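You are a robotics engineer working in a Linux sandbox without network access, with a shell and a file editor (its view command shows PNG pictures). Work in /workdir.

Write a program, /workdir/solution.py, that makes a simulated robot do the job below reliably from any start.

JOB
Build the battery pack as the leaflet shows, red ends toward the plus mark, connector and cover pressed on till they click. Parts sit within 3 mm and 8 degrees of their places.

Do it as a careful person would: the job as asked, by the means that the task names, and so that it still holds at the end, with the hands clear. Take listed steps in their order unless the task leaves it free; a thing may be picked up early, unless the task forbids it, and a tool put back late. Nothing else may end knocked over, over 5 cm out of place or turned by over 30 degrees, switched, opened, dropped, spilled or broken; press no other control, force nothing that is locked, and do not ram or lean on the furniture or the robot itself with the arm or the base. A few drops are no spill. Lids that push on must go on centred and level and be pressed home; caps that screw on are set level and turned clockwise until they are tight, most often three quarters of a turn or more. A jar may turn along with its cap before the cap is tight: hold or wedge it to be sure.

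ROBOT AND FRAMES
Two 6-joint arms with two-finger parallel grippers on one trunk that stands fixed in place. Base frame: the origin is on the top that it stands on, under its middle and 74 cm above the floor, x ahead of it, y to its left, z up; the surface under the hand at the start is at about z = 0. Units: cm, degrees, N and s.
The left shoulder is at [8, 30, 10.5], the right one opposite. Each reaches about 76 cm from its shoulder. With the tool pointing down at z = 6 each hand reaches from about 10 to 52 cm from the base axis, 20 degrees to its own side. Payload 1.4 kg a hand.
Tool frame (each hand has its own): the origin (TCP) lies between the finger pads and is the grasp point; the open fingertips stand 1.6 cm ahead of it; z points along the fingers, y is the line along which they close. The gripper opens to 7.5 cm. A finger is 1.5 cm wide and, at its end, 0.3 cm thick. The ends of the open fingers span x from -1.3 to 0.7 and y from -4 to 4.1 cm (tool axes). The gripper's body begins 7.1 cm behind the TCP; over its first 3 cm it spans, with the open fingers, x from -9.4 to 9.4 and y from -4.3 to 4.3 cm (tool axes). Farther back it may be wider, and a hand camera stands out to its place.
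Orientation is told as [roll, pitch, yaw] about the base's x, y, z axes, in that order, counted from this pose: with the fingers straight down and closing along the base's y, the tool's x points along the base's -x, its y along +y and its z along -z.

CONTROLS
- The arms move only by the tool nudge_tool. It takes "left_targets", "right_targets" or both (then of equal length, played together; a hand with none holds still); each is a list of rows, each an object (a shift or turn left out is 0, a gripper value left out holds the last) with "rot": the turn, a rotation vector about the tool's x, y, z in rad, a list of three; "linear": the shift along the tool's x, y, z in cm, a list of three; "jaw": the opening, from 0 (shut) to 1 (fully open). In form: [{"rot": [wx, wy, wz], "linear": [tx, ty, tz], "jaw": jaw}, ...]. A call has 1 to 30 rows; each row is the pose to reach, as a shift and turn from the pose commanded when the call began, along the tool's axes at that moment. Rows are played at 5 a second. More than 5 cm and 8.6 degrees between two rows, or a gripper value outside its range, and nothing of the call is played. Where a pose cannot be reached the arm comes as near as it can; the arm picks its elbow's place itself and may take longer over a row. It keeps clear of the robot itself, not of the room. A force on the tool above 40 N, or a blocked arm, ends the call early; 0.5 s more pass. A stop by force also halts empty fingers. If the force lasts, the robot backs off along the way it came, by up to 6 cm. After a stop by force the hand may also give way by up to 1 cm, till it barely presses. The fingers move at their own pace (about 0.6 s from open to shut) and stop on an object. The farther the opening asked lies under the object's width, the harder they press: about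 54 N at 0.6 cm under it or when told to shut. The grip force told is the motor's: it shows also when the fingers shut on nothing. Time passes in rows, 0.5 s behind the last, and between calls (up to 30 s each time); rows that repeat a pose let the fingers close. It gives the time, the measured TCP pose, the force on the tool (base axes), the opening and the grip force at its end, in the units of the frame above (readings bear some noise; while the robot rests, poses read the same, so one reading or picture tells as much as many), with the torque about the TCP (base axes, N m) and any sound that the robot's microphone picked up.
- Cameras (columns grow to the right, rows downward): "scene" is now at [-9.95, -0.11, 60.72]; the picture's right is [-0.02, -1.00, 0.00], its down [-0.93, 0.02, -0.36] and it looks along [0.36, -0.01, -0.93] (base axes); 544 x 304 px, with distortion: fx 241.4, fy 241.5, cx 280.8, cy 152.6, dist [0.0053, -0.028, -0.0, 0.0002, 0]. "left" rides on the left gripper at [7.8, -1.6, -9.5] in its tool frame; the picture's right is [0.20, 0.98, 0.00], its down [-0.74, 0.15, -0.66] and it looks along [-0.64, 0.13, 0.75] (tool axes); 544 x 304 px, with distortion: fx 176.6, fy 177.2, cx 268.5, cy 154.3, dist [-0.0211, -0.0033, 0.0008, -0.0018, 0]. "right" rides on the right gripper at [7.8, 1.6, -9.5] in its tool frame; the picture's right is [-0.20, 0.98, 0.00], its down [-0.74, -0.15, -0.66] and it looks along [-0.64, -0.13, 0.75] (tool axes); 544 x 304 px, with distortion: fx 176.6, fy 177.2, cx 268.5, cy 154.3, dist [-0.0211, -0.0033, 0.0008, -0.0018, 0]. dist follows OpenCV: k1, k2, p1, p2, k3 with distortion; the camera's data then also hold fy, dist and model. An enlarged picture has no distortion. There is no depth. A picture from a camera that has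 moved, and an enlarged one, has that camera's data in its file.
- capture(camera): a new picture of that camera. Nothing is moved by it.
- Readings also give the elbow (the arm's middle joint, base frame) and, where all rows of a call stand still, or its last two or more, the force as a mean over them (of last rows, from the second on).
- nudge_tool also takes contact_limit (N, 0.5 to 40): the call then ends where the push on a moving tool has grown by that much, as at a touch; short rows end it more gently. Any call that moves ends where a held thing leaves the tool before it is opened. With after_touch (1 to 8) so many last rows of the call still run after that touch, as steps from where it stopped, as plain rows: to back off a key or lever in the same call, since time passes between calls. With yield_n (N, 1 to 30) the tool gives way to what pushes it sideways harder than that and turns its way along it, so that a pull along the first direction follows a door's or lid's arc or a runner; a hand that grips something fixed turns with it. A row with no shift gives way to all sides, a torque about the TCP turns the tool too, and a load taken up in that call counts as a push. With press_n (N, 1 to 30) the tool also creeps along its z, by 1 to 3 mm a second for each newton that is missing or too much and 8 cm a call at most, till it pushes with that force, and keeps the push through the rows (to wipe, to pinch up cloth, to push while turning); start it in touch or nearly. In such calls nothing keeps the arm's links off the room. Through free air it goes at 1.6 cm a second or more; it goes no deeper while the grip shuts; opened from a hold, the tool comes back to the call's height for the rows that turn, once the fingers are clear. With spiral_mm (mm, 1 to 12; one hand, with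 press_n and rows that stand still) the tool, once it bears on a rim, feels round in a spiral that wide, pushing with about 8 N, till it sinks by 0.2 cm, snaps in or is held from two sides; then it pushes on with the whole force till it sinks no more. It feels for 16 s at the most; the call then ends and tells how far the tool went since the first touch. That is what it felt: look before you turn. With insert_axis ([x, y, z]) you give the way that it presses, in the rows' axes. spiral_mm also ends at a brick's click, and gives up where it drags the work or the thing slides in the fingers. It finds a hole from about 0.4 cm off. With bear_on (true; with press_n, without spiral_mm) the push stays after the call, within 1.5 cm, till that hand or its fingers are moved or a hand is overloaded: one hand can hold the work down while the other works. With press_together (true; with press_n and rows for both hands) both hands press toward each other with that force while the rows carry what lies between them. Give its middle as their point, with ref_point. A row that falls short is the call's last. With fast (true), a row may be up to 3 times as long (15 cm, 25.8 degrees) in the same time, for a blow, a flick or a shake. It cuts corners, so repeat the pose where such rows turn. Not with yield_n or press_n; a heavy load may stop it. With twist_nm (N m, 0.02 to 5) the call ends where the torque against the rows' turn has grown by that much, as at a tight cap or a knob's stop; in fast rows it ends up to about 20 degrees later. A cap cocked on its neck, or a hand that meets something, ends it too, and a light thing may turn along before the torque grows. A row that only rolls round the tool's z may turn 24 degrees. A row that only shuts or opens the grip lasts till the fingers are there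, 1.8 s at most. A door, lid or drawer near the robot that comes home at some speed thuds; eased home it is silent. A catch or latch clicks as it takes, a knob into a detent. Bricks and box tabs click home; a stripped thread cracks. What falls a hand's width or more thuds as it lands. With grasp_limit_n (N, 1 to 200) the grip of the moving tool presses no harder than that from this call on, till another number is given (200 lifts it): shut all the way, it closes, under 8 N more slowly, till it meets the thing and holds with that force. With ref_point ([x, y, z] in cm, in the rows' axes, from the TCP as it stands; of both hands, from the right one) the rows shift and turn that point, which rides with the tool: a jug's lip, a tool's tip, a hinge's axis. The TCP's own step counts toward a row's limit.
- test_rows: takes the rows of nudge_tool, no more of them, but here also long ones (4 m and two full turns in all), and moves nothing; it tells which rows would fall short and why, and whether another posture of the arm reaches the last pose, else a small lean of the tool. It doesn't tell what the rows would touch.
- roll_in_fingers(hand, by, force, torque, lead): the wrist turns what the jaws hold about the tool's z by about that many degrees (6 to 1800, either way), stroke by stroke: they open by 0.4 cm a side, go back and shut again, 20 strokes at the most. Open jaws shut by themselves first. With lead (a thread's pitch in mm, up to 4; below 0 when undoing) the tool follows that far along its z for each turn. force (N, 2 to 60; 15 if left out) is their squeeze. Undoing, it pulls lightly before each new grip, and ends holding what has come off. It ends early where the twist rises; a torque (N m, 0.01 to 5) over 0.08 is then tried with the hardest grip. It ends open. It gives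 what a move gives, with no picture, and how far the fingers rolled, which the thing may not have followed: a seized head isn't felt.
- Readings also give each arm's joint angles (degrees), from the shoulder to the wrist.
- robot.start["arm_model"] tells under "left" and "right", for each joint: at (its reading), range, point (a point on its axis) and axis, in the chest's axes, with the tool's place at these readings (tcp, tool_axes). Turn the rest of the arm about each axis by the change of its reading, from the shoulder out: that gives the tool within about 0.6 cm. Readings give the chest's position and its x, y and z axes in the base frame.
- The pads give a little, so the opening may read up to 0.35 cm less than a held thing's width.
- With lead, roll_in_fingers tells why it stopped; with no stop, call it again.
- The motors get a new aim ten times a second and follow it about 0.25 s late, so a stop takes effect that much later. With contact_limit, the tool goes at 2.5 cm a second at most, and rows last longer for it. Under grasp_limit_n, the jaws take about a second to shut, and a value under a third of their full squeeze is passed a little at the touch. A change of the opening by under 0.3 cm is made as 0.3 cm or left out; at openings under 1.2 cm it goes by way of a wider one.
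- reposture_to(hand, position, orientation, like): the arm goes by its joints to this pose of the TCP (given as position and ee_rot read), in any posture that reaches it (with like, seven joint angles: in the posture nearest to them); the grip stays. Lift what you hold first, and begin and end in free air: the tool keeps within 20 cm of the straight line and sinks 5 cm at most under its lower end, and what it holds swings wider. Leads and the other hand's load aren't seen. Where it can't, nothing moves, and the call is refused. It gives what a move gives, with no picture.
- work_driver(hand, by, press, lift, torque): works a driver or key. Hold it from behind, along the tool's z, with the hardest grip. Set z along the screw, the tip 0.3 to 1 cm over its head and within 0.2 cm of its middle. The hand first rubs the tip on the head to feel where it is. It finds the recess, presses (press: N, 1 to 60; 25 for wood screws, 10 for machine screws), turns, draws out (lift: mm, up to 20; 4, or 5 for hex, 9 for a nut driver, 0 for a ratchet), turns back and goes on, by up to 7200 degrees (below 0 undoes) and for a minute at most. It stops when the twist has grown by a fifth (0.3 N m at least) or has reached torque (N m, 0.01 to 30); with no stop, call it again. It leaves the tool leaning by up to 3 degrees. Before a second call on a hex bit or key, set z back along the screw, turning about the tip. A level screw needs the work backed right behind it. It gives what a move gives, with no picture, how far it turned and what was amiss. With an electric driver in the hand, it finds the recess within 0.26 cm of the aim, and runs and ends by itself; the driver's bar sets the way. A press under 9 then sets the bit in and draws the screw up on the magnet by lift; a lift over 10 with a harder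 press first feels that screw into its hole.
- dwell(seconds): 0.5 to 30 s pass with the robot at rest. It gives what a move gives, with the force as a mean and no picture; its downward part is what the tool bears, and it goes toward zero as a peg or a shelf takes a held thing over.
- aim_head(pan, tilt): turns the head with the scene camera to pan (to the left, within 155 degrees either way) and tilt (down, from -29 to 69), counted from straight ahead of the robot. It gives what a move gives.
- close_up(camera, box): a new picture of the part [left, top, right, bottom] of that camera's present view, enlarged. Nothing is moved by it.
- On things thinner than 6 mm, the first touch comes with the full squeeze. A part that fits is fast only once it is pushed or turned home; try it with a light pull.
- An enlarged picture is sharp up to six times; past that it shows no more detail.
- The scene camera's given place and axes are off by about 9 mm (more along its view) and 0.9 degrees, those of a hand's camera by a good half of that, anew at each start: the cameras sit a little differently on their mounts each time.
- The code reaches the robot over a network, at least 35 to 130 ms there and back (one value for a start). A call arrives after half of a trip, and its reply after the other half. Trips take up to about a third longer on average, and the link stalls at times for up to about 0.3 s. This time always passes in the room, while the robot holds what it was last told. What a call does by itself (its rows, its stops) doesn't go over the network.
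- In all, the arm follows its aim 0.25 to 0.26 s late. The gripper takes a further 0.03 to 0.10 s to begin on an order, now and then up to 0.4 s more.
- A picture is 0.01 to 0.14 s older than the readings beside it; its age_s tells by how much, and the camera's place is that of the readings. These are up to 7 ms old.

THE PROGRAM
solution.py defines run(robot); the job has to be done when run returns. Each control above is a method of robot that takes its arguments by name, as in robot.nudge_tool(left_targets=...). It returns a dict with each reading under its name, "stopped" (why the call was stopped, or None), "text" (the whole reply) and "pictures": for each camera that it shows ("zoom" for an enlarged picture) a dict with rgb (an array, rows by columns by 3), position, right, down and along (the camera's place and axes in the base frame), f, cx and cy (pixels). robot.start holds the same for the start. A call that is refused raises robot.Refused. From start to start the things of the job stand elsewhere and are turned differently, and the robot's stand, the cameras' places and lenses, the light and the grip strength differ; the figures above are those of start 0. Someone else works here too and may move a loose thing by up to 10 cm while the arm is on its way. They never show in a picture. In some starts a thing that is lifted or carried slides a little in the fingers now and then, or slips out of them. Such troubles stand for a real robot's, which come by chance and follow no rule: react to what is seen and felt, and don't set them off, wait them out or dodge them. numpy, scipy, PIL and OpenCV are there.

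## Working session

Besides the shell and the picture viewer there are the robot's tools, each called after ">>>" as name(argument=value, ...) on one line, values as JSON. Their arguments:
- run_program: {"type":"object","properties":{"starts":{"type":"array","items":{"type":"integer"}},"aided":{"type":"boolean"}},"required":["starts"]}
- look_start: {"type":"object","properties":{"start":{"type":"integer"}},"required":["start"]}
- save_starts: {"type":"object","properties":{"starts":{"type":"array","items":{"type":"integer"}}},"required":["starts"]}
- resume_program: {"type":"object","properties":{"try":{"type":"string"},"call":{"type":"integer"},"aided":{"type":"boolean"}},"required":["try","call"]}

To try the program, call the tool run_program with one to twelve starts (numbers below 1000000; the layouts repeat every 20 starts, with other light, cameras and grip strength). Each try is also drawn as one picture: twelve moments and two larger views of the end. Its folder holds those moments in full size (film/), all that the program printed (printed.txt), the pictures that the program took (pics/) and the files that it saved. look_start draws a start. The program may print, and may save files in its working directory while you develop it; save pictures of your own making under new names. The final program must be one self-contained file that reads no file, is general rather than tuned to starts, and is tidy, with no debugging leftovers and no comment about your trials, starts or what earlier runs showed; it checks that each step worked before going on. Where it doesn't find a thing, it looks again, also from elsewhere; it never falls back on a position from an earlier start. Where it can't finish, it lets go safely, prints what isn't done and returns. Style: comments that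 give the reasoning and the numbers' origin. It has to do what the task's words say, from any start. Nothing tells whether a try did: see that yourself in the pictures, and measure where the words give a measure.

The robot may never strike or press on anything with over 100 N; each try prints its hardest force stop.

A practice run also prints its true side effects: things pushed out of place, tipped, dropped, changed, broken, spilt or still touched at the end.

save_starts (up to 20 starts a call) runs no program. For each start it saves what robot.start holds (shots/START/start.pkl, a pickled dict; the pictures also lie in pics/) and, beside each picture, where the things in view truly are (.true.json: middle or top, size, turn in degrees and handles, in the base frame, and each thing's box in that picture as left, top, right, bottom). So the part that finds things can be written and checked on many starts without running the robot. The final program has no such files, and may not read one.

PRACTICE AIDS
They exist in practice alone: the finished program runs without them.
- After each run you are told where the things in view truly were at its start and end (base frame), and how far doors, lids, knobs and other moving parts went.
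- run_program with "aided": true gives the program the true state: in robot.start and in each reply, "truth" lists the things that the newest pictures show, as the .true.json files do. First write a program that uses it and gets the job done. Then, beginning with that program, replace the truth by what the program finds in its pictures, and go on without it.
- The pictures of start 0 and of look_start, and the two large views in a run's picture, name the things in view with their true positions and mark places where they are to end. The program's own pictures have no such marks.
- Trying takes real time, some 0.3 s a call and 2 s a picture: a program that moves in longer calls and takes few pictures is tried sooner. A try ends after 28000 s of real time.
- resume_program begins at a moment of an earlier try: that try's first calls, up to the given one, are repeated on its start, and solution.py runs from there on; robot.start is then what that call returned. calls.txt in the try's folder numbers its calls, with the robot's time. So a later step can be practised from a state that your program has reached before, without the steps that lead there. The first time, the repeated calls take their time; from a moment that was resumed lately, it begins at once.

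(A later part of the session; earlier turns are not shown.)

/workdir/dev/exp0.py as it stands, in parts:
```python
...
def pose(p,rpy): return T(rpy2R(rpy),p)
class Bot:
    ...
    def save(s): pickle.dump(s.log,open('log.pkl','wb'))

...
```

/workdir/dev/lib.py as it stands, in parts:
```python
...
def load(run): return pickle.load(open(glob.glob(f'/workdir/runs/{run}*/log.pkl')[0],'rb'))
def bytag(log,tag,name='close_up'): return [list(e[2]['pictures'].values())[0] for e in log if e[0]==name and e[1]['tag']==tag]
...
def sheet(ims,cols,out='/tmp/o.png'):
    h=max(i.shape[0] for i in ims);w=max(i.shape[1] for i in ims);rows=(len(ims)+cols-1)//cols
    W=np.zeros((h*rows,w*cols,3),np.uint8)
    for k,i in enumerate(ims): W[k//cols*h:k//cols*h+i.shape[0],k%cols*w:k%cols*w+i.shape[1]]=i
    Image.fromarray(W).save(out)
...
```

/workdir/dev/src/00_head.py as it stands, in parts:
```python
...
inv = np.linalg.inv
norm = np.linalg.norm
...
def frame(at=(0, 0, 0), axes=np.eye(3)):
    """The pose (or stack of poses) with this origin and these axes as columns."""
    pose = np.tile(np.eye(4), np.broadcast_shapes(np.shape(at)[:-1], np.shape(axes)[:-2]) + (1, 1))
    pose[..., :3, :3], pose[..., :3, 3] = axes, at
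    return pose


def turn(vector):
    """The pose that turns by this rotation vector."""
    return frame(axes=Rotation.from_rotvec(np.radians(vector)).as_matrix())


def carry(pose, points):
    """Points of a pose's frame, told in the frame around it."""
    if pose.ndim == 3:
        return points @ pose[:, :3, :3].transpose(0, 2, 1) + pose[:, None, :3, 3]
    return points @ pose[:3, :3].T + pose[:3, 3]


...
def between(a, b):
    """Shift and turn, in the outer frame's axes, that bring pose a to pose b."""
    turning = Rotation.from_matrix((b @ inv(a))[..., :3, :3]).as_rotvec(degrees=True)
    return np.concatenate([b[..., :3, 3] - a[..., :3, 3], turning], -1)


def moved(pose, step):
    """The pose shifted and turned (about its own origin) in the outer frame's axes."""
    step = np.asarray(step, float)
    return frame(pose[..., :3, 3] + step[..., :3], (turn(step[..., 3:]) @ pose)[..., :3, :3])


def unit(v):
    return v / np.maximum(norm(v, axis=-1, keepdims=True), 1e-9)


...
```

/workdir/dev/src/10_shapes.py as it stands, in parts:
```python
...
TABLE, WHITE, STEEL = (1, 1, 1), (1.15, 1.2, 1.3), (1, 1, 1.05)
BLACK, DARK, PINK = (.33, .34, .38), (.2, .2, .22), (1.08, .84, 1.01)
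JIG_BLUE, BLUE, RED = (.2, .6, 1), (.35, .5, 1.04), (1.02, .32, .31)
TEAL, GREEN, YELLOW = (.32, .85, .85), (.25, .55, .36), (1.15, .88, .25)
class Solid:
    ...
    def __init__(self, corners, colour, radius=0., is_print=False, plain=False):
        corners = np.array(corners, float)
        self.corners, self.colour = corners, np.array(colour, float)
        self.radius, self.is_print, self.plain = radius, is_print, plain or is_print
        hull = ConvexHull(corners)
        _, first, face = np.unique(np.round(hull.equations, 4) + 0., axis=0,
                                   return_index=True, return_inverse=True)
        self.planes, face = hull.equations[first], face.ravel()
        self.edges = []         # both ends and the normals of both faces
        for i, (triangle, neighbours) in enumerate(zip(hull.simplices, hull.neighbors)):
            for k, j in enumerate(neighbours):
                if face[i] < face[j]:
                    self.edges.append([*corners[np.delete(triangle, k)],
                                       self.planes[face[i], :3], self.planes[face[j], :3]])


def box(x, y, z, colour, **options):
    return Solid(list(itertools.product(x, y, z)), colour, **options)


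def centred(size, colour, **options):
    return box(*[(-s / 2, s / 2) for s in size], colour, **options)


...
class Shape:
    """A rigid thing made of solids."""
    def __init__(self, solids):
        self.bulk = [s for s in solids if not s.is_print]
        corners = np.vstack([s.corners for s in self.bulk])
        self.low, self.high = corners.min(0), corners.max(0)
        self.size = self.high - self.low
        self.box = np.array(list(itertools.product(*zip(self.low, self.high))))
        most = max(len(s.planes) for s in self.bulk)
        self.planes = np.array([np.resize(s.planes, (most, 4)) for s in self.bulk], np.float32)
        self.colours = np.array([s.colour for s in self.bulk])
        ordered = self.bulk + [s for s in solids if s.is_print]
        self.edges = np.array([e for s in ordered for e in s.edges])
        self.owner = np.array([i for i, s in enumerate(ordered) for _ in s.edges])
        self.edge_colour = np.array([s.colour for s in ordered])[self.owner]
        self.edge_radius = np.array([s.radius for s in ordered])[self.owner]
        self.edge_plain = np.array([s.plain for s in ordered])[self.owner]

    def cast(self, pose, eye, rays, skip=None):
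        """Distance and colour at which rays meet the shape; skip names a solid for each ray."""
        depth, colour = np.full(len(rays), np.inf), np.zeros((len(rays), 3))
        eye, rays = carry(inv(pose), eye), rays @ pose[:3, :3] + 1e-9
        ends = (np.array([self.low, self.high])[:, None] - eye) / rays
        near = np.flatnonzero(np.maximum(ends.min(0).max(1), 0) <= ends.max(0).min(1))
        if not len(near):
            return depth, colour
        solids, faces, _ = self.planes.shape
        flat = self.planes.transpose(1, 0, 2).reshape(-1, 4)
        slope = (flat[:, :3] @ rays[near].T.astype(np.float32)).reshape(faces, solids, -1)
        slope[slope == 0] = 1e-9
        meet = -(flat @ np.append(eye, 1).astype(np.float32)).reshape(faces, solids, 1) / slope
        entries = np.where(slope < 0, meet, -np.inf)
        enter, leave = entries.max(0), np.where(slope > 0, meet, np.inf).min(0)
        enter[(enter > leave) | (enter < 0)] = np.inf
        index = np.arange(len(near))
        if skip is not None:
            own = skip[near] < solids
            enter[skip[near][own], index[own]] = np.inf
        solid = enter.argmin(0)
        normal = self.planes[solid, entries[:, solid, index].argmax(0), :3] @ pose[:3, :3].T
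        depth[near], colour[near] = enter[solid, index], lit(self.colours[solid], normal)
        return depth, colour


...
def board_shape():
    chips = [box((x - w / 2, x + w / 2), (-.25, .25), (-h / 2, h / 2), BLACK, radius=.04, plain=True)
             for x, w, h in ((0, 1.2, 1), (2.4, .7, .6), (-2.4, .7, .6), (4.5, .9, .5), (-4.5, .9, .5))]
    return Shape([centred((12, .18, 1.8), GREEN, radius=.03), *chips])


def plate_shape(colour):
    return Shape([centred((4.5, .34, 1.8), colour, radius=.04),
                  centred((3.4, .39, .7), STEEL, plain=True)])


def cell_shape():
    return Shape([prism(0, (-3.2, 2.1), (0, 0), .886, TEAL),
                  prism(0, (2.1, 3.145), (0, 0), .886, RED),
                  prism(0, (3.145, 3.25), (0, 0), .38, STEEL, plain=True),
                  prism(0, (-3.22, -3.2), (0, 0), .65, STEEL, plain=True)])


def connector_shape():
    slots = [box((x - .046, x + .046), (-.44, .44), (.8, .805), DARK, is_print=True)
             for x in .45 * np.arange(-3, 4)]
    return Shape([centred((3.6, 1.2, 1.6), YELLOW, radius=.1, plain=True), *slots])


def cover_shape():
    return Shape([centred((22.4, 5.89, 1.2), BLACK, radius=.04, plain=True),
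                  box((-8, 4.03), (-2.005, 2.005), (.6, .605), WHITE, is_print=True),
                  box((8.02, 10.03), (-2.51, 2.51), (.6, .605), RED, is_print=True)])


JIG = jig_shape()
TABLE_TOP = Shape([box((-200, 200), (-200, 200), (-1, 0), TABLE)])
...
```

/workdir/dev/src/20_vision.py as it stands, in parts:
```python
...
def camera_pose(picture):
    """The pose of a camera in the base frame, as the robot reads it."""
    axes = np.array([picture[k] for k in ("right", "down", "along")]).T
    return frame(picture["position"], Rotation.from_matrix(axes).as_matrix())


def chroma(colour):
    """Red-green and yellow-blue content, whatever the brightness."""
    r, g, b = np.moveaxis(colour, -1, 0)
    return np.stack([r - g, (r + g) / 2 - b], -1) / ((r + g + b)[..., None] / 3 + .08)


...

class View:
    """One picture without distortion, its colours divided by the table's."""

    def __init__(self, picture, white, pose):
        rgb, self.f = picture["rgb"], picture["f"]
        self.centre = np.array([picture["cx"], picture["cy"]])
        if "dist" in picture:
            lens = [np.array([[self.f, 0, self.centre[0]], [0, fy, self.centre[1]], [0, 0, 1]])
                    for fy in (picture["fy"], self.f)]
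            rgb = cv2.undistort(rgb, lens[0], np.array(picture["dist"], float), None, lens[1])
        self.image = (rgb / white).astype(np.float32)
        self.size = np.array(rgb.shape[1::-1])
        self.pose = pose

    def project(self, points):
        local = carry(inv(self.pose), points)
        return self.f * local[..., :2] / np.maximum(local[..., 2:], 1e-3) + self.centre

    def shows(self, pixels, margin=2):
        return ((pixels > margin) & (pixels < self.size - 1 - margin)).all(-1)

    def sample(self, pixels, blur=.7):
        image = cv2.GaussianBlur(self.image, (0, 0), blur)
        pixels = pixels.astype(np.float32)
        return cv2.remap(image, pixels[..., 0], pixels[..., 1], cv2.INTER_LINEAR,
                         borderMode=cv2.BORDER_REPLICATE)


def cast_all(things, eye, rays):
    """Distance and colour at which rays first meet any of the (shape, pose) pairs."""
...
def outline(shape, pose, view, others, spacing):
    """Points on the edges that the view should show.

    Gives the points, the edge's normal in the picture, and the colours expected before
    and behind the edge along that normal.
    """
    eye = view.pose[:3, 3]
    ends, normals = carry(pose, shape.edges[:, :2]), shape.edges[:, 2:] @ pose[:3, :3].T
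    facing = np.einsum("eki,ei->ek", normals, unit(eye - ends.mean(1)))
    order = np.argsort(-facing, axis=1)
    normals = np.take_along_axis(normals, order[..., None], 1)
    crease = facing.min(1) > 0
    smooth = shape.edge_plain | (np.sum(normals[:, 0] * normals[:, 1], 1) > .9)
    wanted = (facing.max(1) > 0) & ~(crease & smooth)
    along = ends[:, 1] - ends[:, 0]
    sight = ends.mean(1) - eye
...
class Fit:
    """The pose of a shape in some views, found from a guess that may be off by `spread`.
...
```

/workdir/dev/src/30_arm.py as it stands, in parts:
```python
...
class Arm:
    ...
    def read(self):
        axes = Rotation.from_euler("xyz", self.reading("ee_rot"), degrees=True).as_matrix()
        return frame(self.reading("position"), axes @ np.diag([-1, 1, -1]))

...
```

```bash
cd /workdir; python3 - <<'E'
p='dev/src/20_vision.py';s=open(p).read()
a=s.index("class View:");b=s.index("    def project(self, points):")
s=s[:a]+'''def table_colour(picture):
    """The table fills most of any wide picture, so the commonest bright colour is its own."""
    pixels = picture["rgb"][::3, ::3].reshape(-1, 3).astype(float)
    pixels = pixels[pixels.sum(1) > np.percentile(pixels.sum(1), 40)]
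    colour, tints = np.median(pixels, 0), chroma(pixels / 255)
    for width in (.15, .08, .04, .04):
        colour = np.median(pixels[norm(tints - chroma(colour / 255), axis=1) < width], 0)
    return colour


def lens(picture):
    return np.array([[picture["f"], 0, picture["cx"]], [0, picture["f"], picture["cy"]], [0, 0, 1]])


def stitched(tiles, whole):
    """Enlarged pictures joined into one. Each has its own exposure, so each is made as
    bright as the same part of the whole picture."""
    f = max(tile["f"] for tile in tiles)
    corners = np.array([inv(lens(tile)) @ (u, v, 1) for tile in tiles
                        for u, v in ((0, 0), np.subtract(tile["rgb"].shape[1::-1], 1))])[:, :2] * f
    cx, cy = -corners.min(0)
    size = tuple(np.ptp(corners, axis=0).astype(int) + 1)
    joined = {"f": f, "cx": cx, "cy": cy, "rgb": np.zeros(size[::-1] + (3,), np.float32)}

    def onto(picture, target, size, **options):
        return cv2.warpAffine(picture["rgb"].astype(np.float32), (lens(target) @ inv(lens(picture)))[:2],
                              size, **options)
    for tile in tiles:
        reference = onto(whole, tile, tile["rgb"].shape[1::-1])
        fair = (tile["rgb"].max(2) < 250) & (reference.max(2) < 250) & (reference.max(2) > 10)
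        gain = reference[fair].sum() / max(tile["rgb"][fair].sum(), 1)
        inside = onto({**tile, "rgb": np.ones_like(tile["rgb"])}, joined, size, flags=cv2.INTER_NEAREST)
        np.copyto(joined["rgb"], gain * onto(tile, joined, size, flags=cv2.INTER_CUBIC,
                                             borderMode=cv2.BORDER_REPLICATE), where=inside > 0)
    return joined


class View:
    """One picture without distortion, its colours divided by the table's."""

    def __init__(self, picture, white, pose):
        self.f, self.centre = picture["f"], np.array([picture["cx"], picture["cy"]])
        self.image = (picture["rgb"] / white).astype(np.float32)
        self.size = np.array(self.image.shape[1::-1])
        self.pose = pose

    @property
    def eye(self):
        return self.pose[:3, 3]

    def rays(self, pixels):
        local = np.concatenate([(pixels - self.centre) / self.f, np.ones_like(pixels[..., :1])], -1)
        return unit(local) @ self.pose[:3, :3].T

'''+s[b:]
s=s.replace("    eye = view.pose[:3, 3]\n","    eye = view.eye\n")
open(p,'w').write(s)
E
cat >> dev/lib.py <<'E'
CASE={0:(28.6,0),1:(38.6,0),2:(38.6,5),3:(38.6,0),4:(38.6,0),5:(38.6,5),6:(38.6,5),7:(38.6,-10),8:(38.6,-10),9:(38.6,0),10:(33.6,-5),11:(33.6,0),12:(33.6,0),13:(38.6,5),14:(33.6,-5),15:(38.6,0),16:(38.6,0),17:(38.6,0),18:(38.6,10),19:(33.6,-5)}
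def survey(i):
    log=pickle.load(open('/workdir/runs/%s_start%d/log.pkl'%('011' if i<10 else '012',i),'rb'))
    whole=bytag(log,'full')[0];v=View(stitched(bytag(log,'tile'),whole),table_colour(whole),camera_pose(whole))
    return v,log
def show(im,g=.8,top=1.35): return (np.clip(im/top,0,1)**g*255).astype(np.uint8)
E
cat > /tmp/a.py <<'E'
exec(open('/workdir/dev/lib.py').read())
for i in range(20):
    t=time.time();v,log=survey(i);print(i,v.size,round(v.f),table_colour(bytag(log,'full')[0]),[table_colour(log[0][2]['pictures'][c]) for c in('left','right')],round(time.time()-t,2))
v,log=survey(19);Image.fromarray(show(v.image)).save('/tmp/o.png')
print(log[-1][2].get('truth'))
E
python3 /tmp/a.py | cut -c1-400
```

```text
0 [1809 1048] 698 [210. 195. 161.] [array([199., 185., 153.]), array([197., 181., 145.])] 2.18
1 [1803 1043] 700 [164. 160. 133.] [array([142.5, 136. , 115. ]), array([135., 130., 103.])] 2.16
2 [1763 1010] 710 [226. 197. 160.] [array([217., 202., 175.]), array([192., 180., 154.])] 1.47
3 [1790 1032] 702 [195. 173. 139.] [array([192., 173., 139.]), array([125., 114.,  94.])] 1.5
4 [1698  962] 747 [160. 154. 124.] [array([201., 188., 158.]), array([154., 144., 114.])] 1.21
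5 [1680  949] 764 [149. 151. 135.] [array([133., 135., 121.]), array([153., 162., 146.])] 1.11
6 [1747  997] 716 [215. 210. 182.] [array([202., 196., 168.]), array([182., 180., 155.])] 1.17
7 [1706  967] 740 [206. 192. 155.] [array([192., 179., 144.]), array([183., 170., 136.])] 1.11
8 [1656  933] 797 [198.5 201.  176. ] [array([215., 216., 184.]), array([182., 178., 148.])] 1.12
9 [1655  932] 799 [188. 172. 133.] [array([193., 173., 134.]), array([136., 125.,  95.])] 1.31
10 [1751 1001] 715 [187. 174. 148.] [array([243., 222., 188.]), array([194., 177., 148.])] 1.77
11 [1672  944] 772 [164. 159. 135.] [array([163., 146., 121.]), array([156., 141., 113.])] 1.3
12 [1658  934] 794 [191. 182. 154.] [array([178., 165., 139.]), array([143., 132., 105.])] 1.5
13 [1809 1048] 698 [170. 165. 137.] [array([161., 150., 122.]), array([146., 138., 112.])] 1.78
14 [1739  992] 719 [197. 183. 152.] [array([191., 178., 146.]), array([190., 174., 140.])] 1.7
15 [1711  971] 736 [184. 175. 137.] [array([158., 145., 114.]), array([157., 151., 119.])] 1.74
16 [1767 1014] 708 [219. 216. 190.] [array([183., 183., 165.]), array([160., 166., 148.])] 1.97
17 [1756 1004] 712 [219. 196. 164.] [array([226., 196., 161.]), array([197., 189., 162.])] 1.69
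18 [1672  944] 772 [207. 201. 171.] [array([193., 181., 153.]), array([235., 221., 185.])] 1.45
19 [1656  933] 797 [186. 171. 139.] [array([161. , 154. , 127.5]), array([155., 145., 117.])] 1.32
[{'name': 'battery cell', 'centre': [20.9, 17.5, 1.5], 'size': [1.8, 1.8, 6.5], 'yaw': 90.0, 'tilt': 90, 'foot_top_z': [0.5, 2.4]}, {'name': 'battery cell', 'centre': [20.9, 12.9, 1.5], 'size': [1.8, 1.8, 6.5], 'yaw': 90.0, 'tilt': 90, 'foot_top_z': [0.5, 2.4]}, {'name': 'battery cell', 'centre': [20.9, 8.3, 1.5], 'size': [1.8, 1.8, 6.5], 'yaw': 90.0, 'tilt': 90, 'foot_top_z': [0.5, 2.4]}, {'name'
```

View /tmp/o.png

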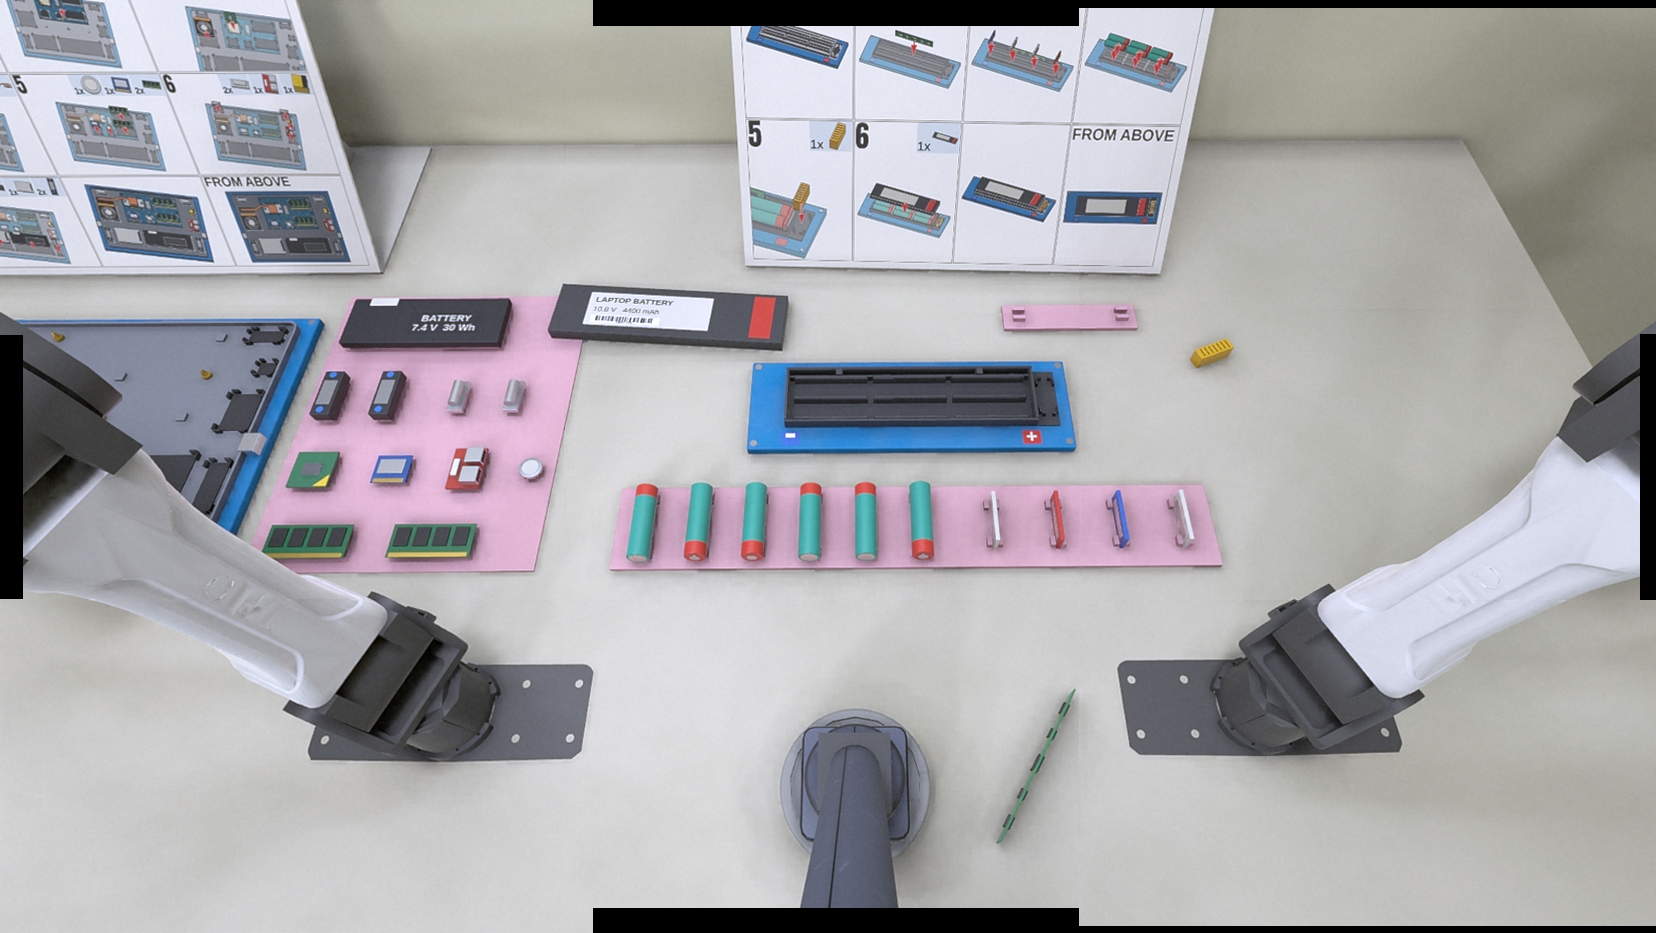

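```bash
cd /workdir; cat > /tmp/a.py <<'E'
exec(open('/workdir/dev/lib.py').read())
V={i:survey(i) for i in range(20)}
pickle.dump({i:(v.image.astype(np.float16),v.f,v.centre,v.pose,[t for e in log for t in e[2].get('truth') or []]) for i,(v,log) in V.items()},open('/workdir/dev/surveys.pkl','wb'))
ims=[]
for i in (0,2,5,8,13,18):
    v=V[i][0];c=np.array([CASE[i][0]-12.7,CASE[i][1]-14,1.4]);u=v.project(c).astype(int)
    ims.append(cv2.resize(show(v.image[u[1]-45:u[1]+45,u[0]-140:u[0]+140]),None,fx=2,fy=2,interpolation=cv2.INTER_CUBIC))
sheet(ims,2)
E
python3 /tmp/a.py; cat >> dev/lib.py <<'E'
_S={}
def sv(i):
    if not _S: _S.update(pickle.load(open('/workdir/dev/surveys.pkl','rb')))
    im,f,c,P,tr=_S[i];return View(dict(rgb=im.astype(np.float32),f=f,cx=c[0],cy=c[1]),1.,P),list({(t['name'],round(t['centre'][1])):t for t in tr}.values())
E
```

```text
(no output)
```

View /tmp/o.png

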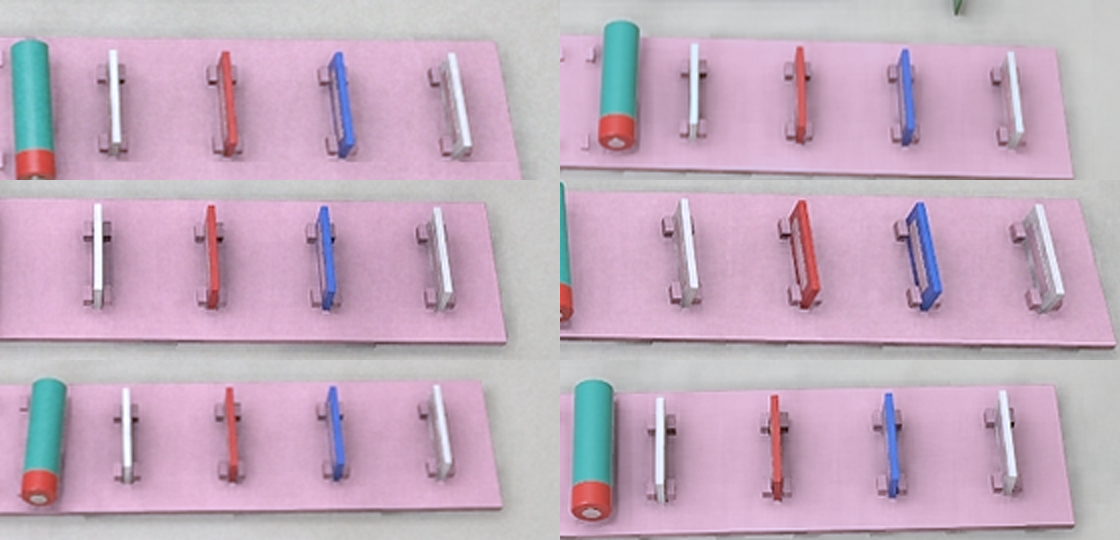

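```bash
cd /workdir; python3 - <<'E'
p='dev/src/10_shapes.py';s=open(p).read()
s=s.replace("""        self.planes, face = hull.equations[first], face.ravel()
""","""        self.planes, face = hull.equations[first], face.ravel()
        self.triangles, self.normals = corners[hull.simplices], hull.equations[:, :3]
""")
s=s.replace("""        self.bulk = [s for s in solids if not s.is_print]
""","""        self.solids, self.bulk = solids, [s for s in solids if not s.is_print]
""")
s=s.replace("""    def cast(self, pose, eye, rays, skip=None):""","""    @functools.cached_property
    def skin(self):
        \"\"\"Points spread evenly over the outside: places, normals, colours, area of each.\"\"\"
        triangles = np.vstack([s.triangles for s in self.solids])
        normals = np.vstack([s.normals for s in self.solids])
        colours = np.array([s.colour for s in self.solids for _ in s.triangles])
        sides = triangles[:, 1:] - triangles[:, :1]
        areas = np.cumsum(norm(np.cross(sides[:, 0], sides[:, 1]), axis=1)) / 2
        count = 900
        face = np.searchsorted(areas, (np.arange(count) + .5) / count * areas[-1])
        share = np.arange(count)[:, None] * (.7549, .5698) % 1         # an even sequence
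        share = np.where(share.sum(1, keepdims=True) > 1, 1 - share, share)
        points = triangles[face, 0] + np.einsum("nk,nki->ni", share, sides[face])
        lifted = np.c_[points + .002 * normals[face], np.ones(count)]
        bare = np.all([(lifted @ s.planes.T).max(1) > 0 for s in self.solids], 0)
        return points[bare], normals[face][bare], colours[face][bare], areas[-1] / count

    def clearance(self, pose, points, far=3.):
        \"\"\"How far points lie outside the shape; from `far` on, outside its box.\"\"\"
        local = carry(inv(pose), points)
        room = np.maximum(self.low - local, local - self.high).max(-1)
        near = room < far
        inside = local[near].astype(np.float32)
        room[near] = np.min([(inside @ s[:, :3].T + s[:, 3]).max(1) for s in self.planes], 0)
        return room

    def cast(self, pose, eye, rays, skip=None):""")
open(p,'w').write(s)
E
cat > dev/src/25_search.py <<'E'


# ------------------------------------------------------------------- searching pictures

def ramp(value, nought, one):
    return np.clip((value - nought) / (one - nought), 0, 1)


class Search:
    """Finds things in a view by their colours, wherever they rest on the supports."""

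    def __init__(self, view):
        self.view, self.maps = view, {}
        image = cv2.GaussianBlur(view.image, (0, 0), .7)
        self.tint = chroma(image)
        # The light falls off toward the picture's rim, so brightness is taken from the
        # bare table nearby.
        small = cv2.resize(image, None, fx=1 / 8, fy=1 / 8, interpolation=cv2.INTER_AREA)
        bare = ((norm(chroma(small), axis=2) < .06) & (small[..., 1] > .6)).astype(np.float32)
        sums = [cv2.GaussianBlur(a, (0, 0), view.f / 100) + 1e-3 for a in (bare * small[..., 1], bare)]
        self.bright = image[..., 1] / cv2.resize(sums[0] / sums[1], tuple(view.size))

    def likeness(self, colour):
        """From 0 to 1 for each pixel. Thin things mix with their ground, so half the
        colour's strength is enough where the hue is right."""
        if colour not in self.maps:
            wanted = chroma(np.array(colour, np.float32))
            if norm(wanted) > .2:
                share = self.tint @ wanted / (wanted @ wanted)
                aside = self.tint @ (wanted[::-1] * (1, -1)) / (wanted @ wanted)
                alike = ramp(share, .25, .55) * np.exp(-(aside / np.maximum(share, .25) / .35) ** 2)
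            else:
                shade = (.62, .48) if colour[1] < .5 else (1.02, 1.1)
                alike = ramp(norm(self.tint - wanted, axis=2), .3, .15) * ramp(self.bright, *shade)
            self.maps[colour] = alike.astype(np.float32)
        return self.maps[colour]

    def match(self, colour, points):
        pixels = self.view.project(points).astype(np.float32)
        return cv2.remap(self.likeness(colour), pixels[..., 0], pixels[..., 1], cv2.INTER_LINEAR)

    def score(self, shape, key, poses, thinning=1):
        """For each pose: the area that has its expected colour, less what fails to and
        what spills over the outline; and the same as a share of the whole."""
        points, normals, colours, area = shape.skin
        normals = normals[::thinning] @ poses[:, :3, :3].transpose(0, 2, 1)
        points, colours = carry(poses, points[::thinning]), colours[::thinning]
        facing = np.einsum("nki,ni->nk", normals, unit(self.view.eye - poses[:, :3, 3]))
        weight, alike = np.maximum(facing, 0) * area * thinning, np.zeros(points.shape[:2])
        for colour in set(map(tuple, colours)):
            own = (colours == colour).all(1)
            alike[:, own] = self.match(colour, points[:, own])
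            # Steel mirrors what is near, and white shows grey but on upward faces.
            if colour in (STEEL, WHITE):
                weight[:, own] *= (normals[:, own, 2] > .7) & (colour == WHITE)
        # Of two points over each other beside the thing, one lies outside its outline.
        upright = np.abs(poses[0, 2, :3]).argmax()
        steps = [s for s in itertools.product(np.linspace(-1, 1, 5), repeat=2) if 1 in np.abs(s)]
        rings = [np.insert(steps, upright, level, 1) for level in (-1, 1)]
        margin = .45 * (np.arange(3) != upright)
        spill = np.minimum(*[self.match(key, carry(poses, (shape.low + shape.high) / 2
                                                   + ring * (shape.size / 2 + margin)))
                             for ring in rings]).mean(1)
        whole = weight.sum(1) + 1e-6
        share = (weight * alike).sum(1) / whole - .7 * spill
        return whole * (share - .35), share

    def find(self, shape, key, rests, supports, hiding, near=None):
        """Poses, the best first, with their shares. key is the colour that gives the thing
        away, rests are the ways it can lie, near is a middle and a radius to search in."""
        view, random = self.view, np.random.default_rng(0)
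        pixels = np.argwhere(self.likeness(key) > .5)[:, ::-1].astype(float)
        rays = view.rays(random.permutation(pixels)[:20000])
        rays = rays[rays[:, 2] < -.15]
        depth = cast_all(supports, view.eye, rays)[0]
        free = cast_all(hiding, view.eye, rays)[0] > depth
        rays, ground = rays[free], (view.eye[2] + rays[:, 2] * depth)[free]
        found = []
        for rest in rests:
            heights = carry(rest, shape.box)[:, 2]
            seeds = view.eye + rays * ((ground + .75 * np.ptp(heights) - view.eye[2]) / rays[:, 2])[:, None]
            seeds[:, 2] = ground - heights.min()
            if near is not None:
                seeds = seeds[norm(seeds[:, :2] - near[0][:2], axis=1) < near[1] + shape.size[0] / 2]
            grid = max(.4, np.median(shape.size) / 4)
            seeds = seeds[np.sort(np.unique(np.round(seeds[:, :2] / grid), axis=0, return_index=True)[1])]
            seeds = seeds[:1200]
            if not len(seeds):
                continue
            turns = turn(np.arange(0, 360, 15)[:, None] * Z) @ rest
            poses = (frame(seeds)[:, None] @ turns).reshape(-1, 4, 4)
            merit = np.concatenate([self.score(shape, key, batch, 7)[1]
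                                    for batch in np.array_split(poses, len(poses) // 3000 + 1)])
            for _ in range(30):
                if merit.max() < .2:
                    break
                pose = poses[merit.argmax()]
                same = norm(poses[:, :3, 3] - pose[:3, 3], axis=1) < shape.size[0] / 4
                merit[same & (poses[:, :3, 0] @ pose[:3, 0] > .7)] = -1
                for scale in np.geomspace(1, .04, 9) * max(1, shape.size[0] / 8):
                    steps = random.normal(size=(40, 6)) * scale * (.6, .6, 0, 0, 0, 50 / shape.size[0])
                    trials = moved(pose, np.vstack([np.zeros(6), steps]))
                    area, share = self.score(shape, key, trials, 2)
                    pose = trials[area.argmax()]
                found.append((area.max(), share[area.argmax()], pose))
        best = []
        for _, share, pose in sorted(found, key=lambda f: -f[0]):
            if all(shape.clearance(other, carry(pose, shape.skin[0][::10])).mean() > .5
                   for other, _ in best) and share > .3:
                best.append((pose, share))
        return best

    def pads(self):
        """The pink mats that parts lie on, as boxes half a centimetre high."""
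        pink = cv2.morphologyEx((self.likeness(PINK) > .6).astype(np.uint8), cv2.MORPH_OPEN, np.ones((5, 5)))
        for contour in cv2.findContours(pink, cv2.RETR_EXTERNAL, cv2.CHAIN_APPROX_NONE)[0]:
            rays = self.view.rays(contour[:, 0].astype(float))
            points = self.view.eye + rays * (.4 - self.view.eye[2]) / rays[:, 2:]
            middle, size, yaw = cv2.minAreaRect(points[:, :2].astype(np.float32))
            if min(size) > 2 and max(size) > 8:
                yield Shape([centred((*size, .5), PINK)]), frame((*middle, .25)) @ turn(yaw * Z)
E
cat > dev/t6.py <<'E'
exec(open('/workdir/dev/lib.py').read())
I=np.eye(4);tab=[(TABLE_TOP,I)];flat=turn(90*X)
K={'cover':(cover_shape(),WHITE,[I],1),'cell':(cell_shape(),TEAL,[I],6),'board':(board_shape(),GREEN,[I,flat],1),'connector':(connector_shape(),YELLOW,[I,flat],1),
 'red':(plate_shape(RED),RED,[I,flat],1),'blue':(plate_shape(BLUE),BLUE,[I,flat],1),'white':(plate_shape(WHITE),WHITE,[I,flat],2)}
for i in map(int,sys.argv[1:]):
    v,tr=sv(i);t0=time.time();S=Search(v)
    js=S.find(JIG,JIG_BLUE,[I],tab,[])
    J=js[0][0];C=inv(J)@v.pose;v.pose=C
    f=Fit(JIG,I,[v],tab,[.4,.4,.5,.7,.7,1.5],reaches=(10,4,2.5));v.pose=inv(f.pose)@C
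    print(i,'jig',[round(s,2) for p,s in js],J[:2,3]-CASE[i],between(I,J)[5].round(1),'q %.2f'%f.quality,f.step,'%.1fs'%(time.time()-t0))
    pads=list(S.pads());print('   pads',[(p[:2,3].round(1),s.size[:2].round(1)) for s,p in pads])
    hide=[(Shape([box((14,40),(-19,19),(0,26),WHITE)]),I)]
    for k,(sh,key,rests,n) in K.items():
        t0=time.time();r=S.find(sh,key,rests,tab+pads+[(JIG,I)],hide);o=[]
        for p,s in r[:n+2]:
            c=[t for t in tr if k in t['name']];d=[np.array(t['centre'])-p[:3,3]-[*CASE[i],0] for t in c]
            d=min(d,key=norm) if d else np.full(3,9)
            o.append('%.2f%s(%s)'%(s,'F' if p[2,2]<.5 else '','%.1f'%norm(d) if norm(d)<3 else 'x %d %d'%tuple(p[:2,3])))
        hide+=[(Shape([centred(sh.size+.5,WHITE)]),p) for p,s in r[:n]]
        print('   ',k,*o,'%.1fs'%(time.time()-t0))
E
cd dev; python3 t6.py 19 0
```

```text
19 jig [np.float64(0.91), np.float64(0.54), np.float64(0.54), np.float64(0.57), np.float64(0.53), np.float64(0.48), np.float64(0.46), np.float64(0.44), np.float64(0.42), np.float64(0.42), np.float64(0.37), np.float64(0.36), np.float64(0.36), np.float64(0.35), np.float64(0.35), np.float64(0.35), np.float64(0.34), np.float64(0.34), np.float64(0.32)] [0.248 0.583] 0.5 q 0.72 [-1.087  0.069  1.297  0.127 -0.877  0.073] 1.3s
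   pads [(array([-12.4,   0. ]), array([50.1,  7.5])), (array([  9.9, -15.9]), array([13.1,  3.1])), (array([-1.7, 42.9]), array([23.8, 29.2]))]
    cover 0.86(0.4) 0.54(x -10 -58) 0.46(x -22 -31) 1.5s
    cell 0.92(0.4) 0.92(0.4) 0.91(0.4) 0.88(0.4) 0.88(0.4) 0.87(0.4) 1.0s
    board 0.49(0.5) 0.38(x -14 46) 0.34F(x -13 47) 1.1s
    connector 0.85F(0.4) 0.44(x 46 70) 0.38(x 44 69) 2.2s
    red 0.76(0.4) 0.53(x -7 38) 0.49(x -9 37) 1.6s
    blue 0.54(0.5) 0.49(x -4 10) 0.44F(x -6 45) 2.3s
    white 0.72F(x -24 -35) 0.85F(x 17 73) 0.79F(x 17 76) 0.76F(x 17 68) 2.6s
0 jig [np.float64(0.75), np.float64(0.7), np.float64(0.62), np.float64(0.54), np.float64(0.53), np.float64(0.45), np.float64(0.44), np.float64(0.43), np.float64(0.43), np.float64(0.42), np.float64(0.42), np.float64(0.41), np.float64(0.42), np.float64(0.4), np.float64(0.39), np.float64(0.38), np.float64(0.35), np.float64(0.34), np.float64(0.34)] [-1.296  0.243] 3.0 q 0.74 [ 0.43  -0.04   0.346  0.189 -0.137 -3.572] 1.4s
   pads [(array([-12.4, -14.3]), array([21.3,  7.5])), (array([-12.4,  11.5]), array([ 7.6, 27. ])), (array([ 10. , -15.9]), array([ 3. , 13.1])), (array([-1.5, 42.8]), array([23.8, 29.1]))]
    cover 0.84(0.3) 0.64(x 0 76) 0.67(x 86 33) 1.5s
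    cell 0.91(0.4) 0.90(0.7) 0.90(0.4) 0.89(0.4) 0.88(0.4) 0.87(0.4) 1.0s
    board 0.48(0.3) 0.43(x -14 36) 0.4s
    connector 0.82F(0.4) 0.41(1.0) 0.39(x 45 72) 1.6s
    red 0.75(0.4) 0.46(x -7 38) 0.50(x -8 37) 1.3s
    blue 0.59(0.4) 0.51(x -4 9) 0.46(x -4 8) 2.3s
    white 0.73F(x -15 -38) 0.82F(x 20 56) 0.71F(x -6 -67) 0.76F(x 33 79) 2.8s
```

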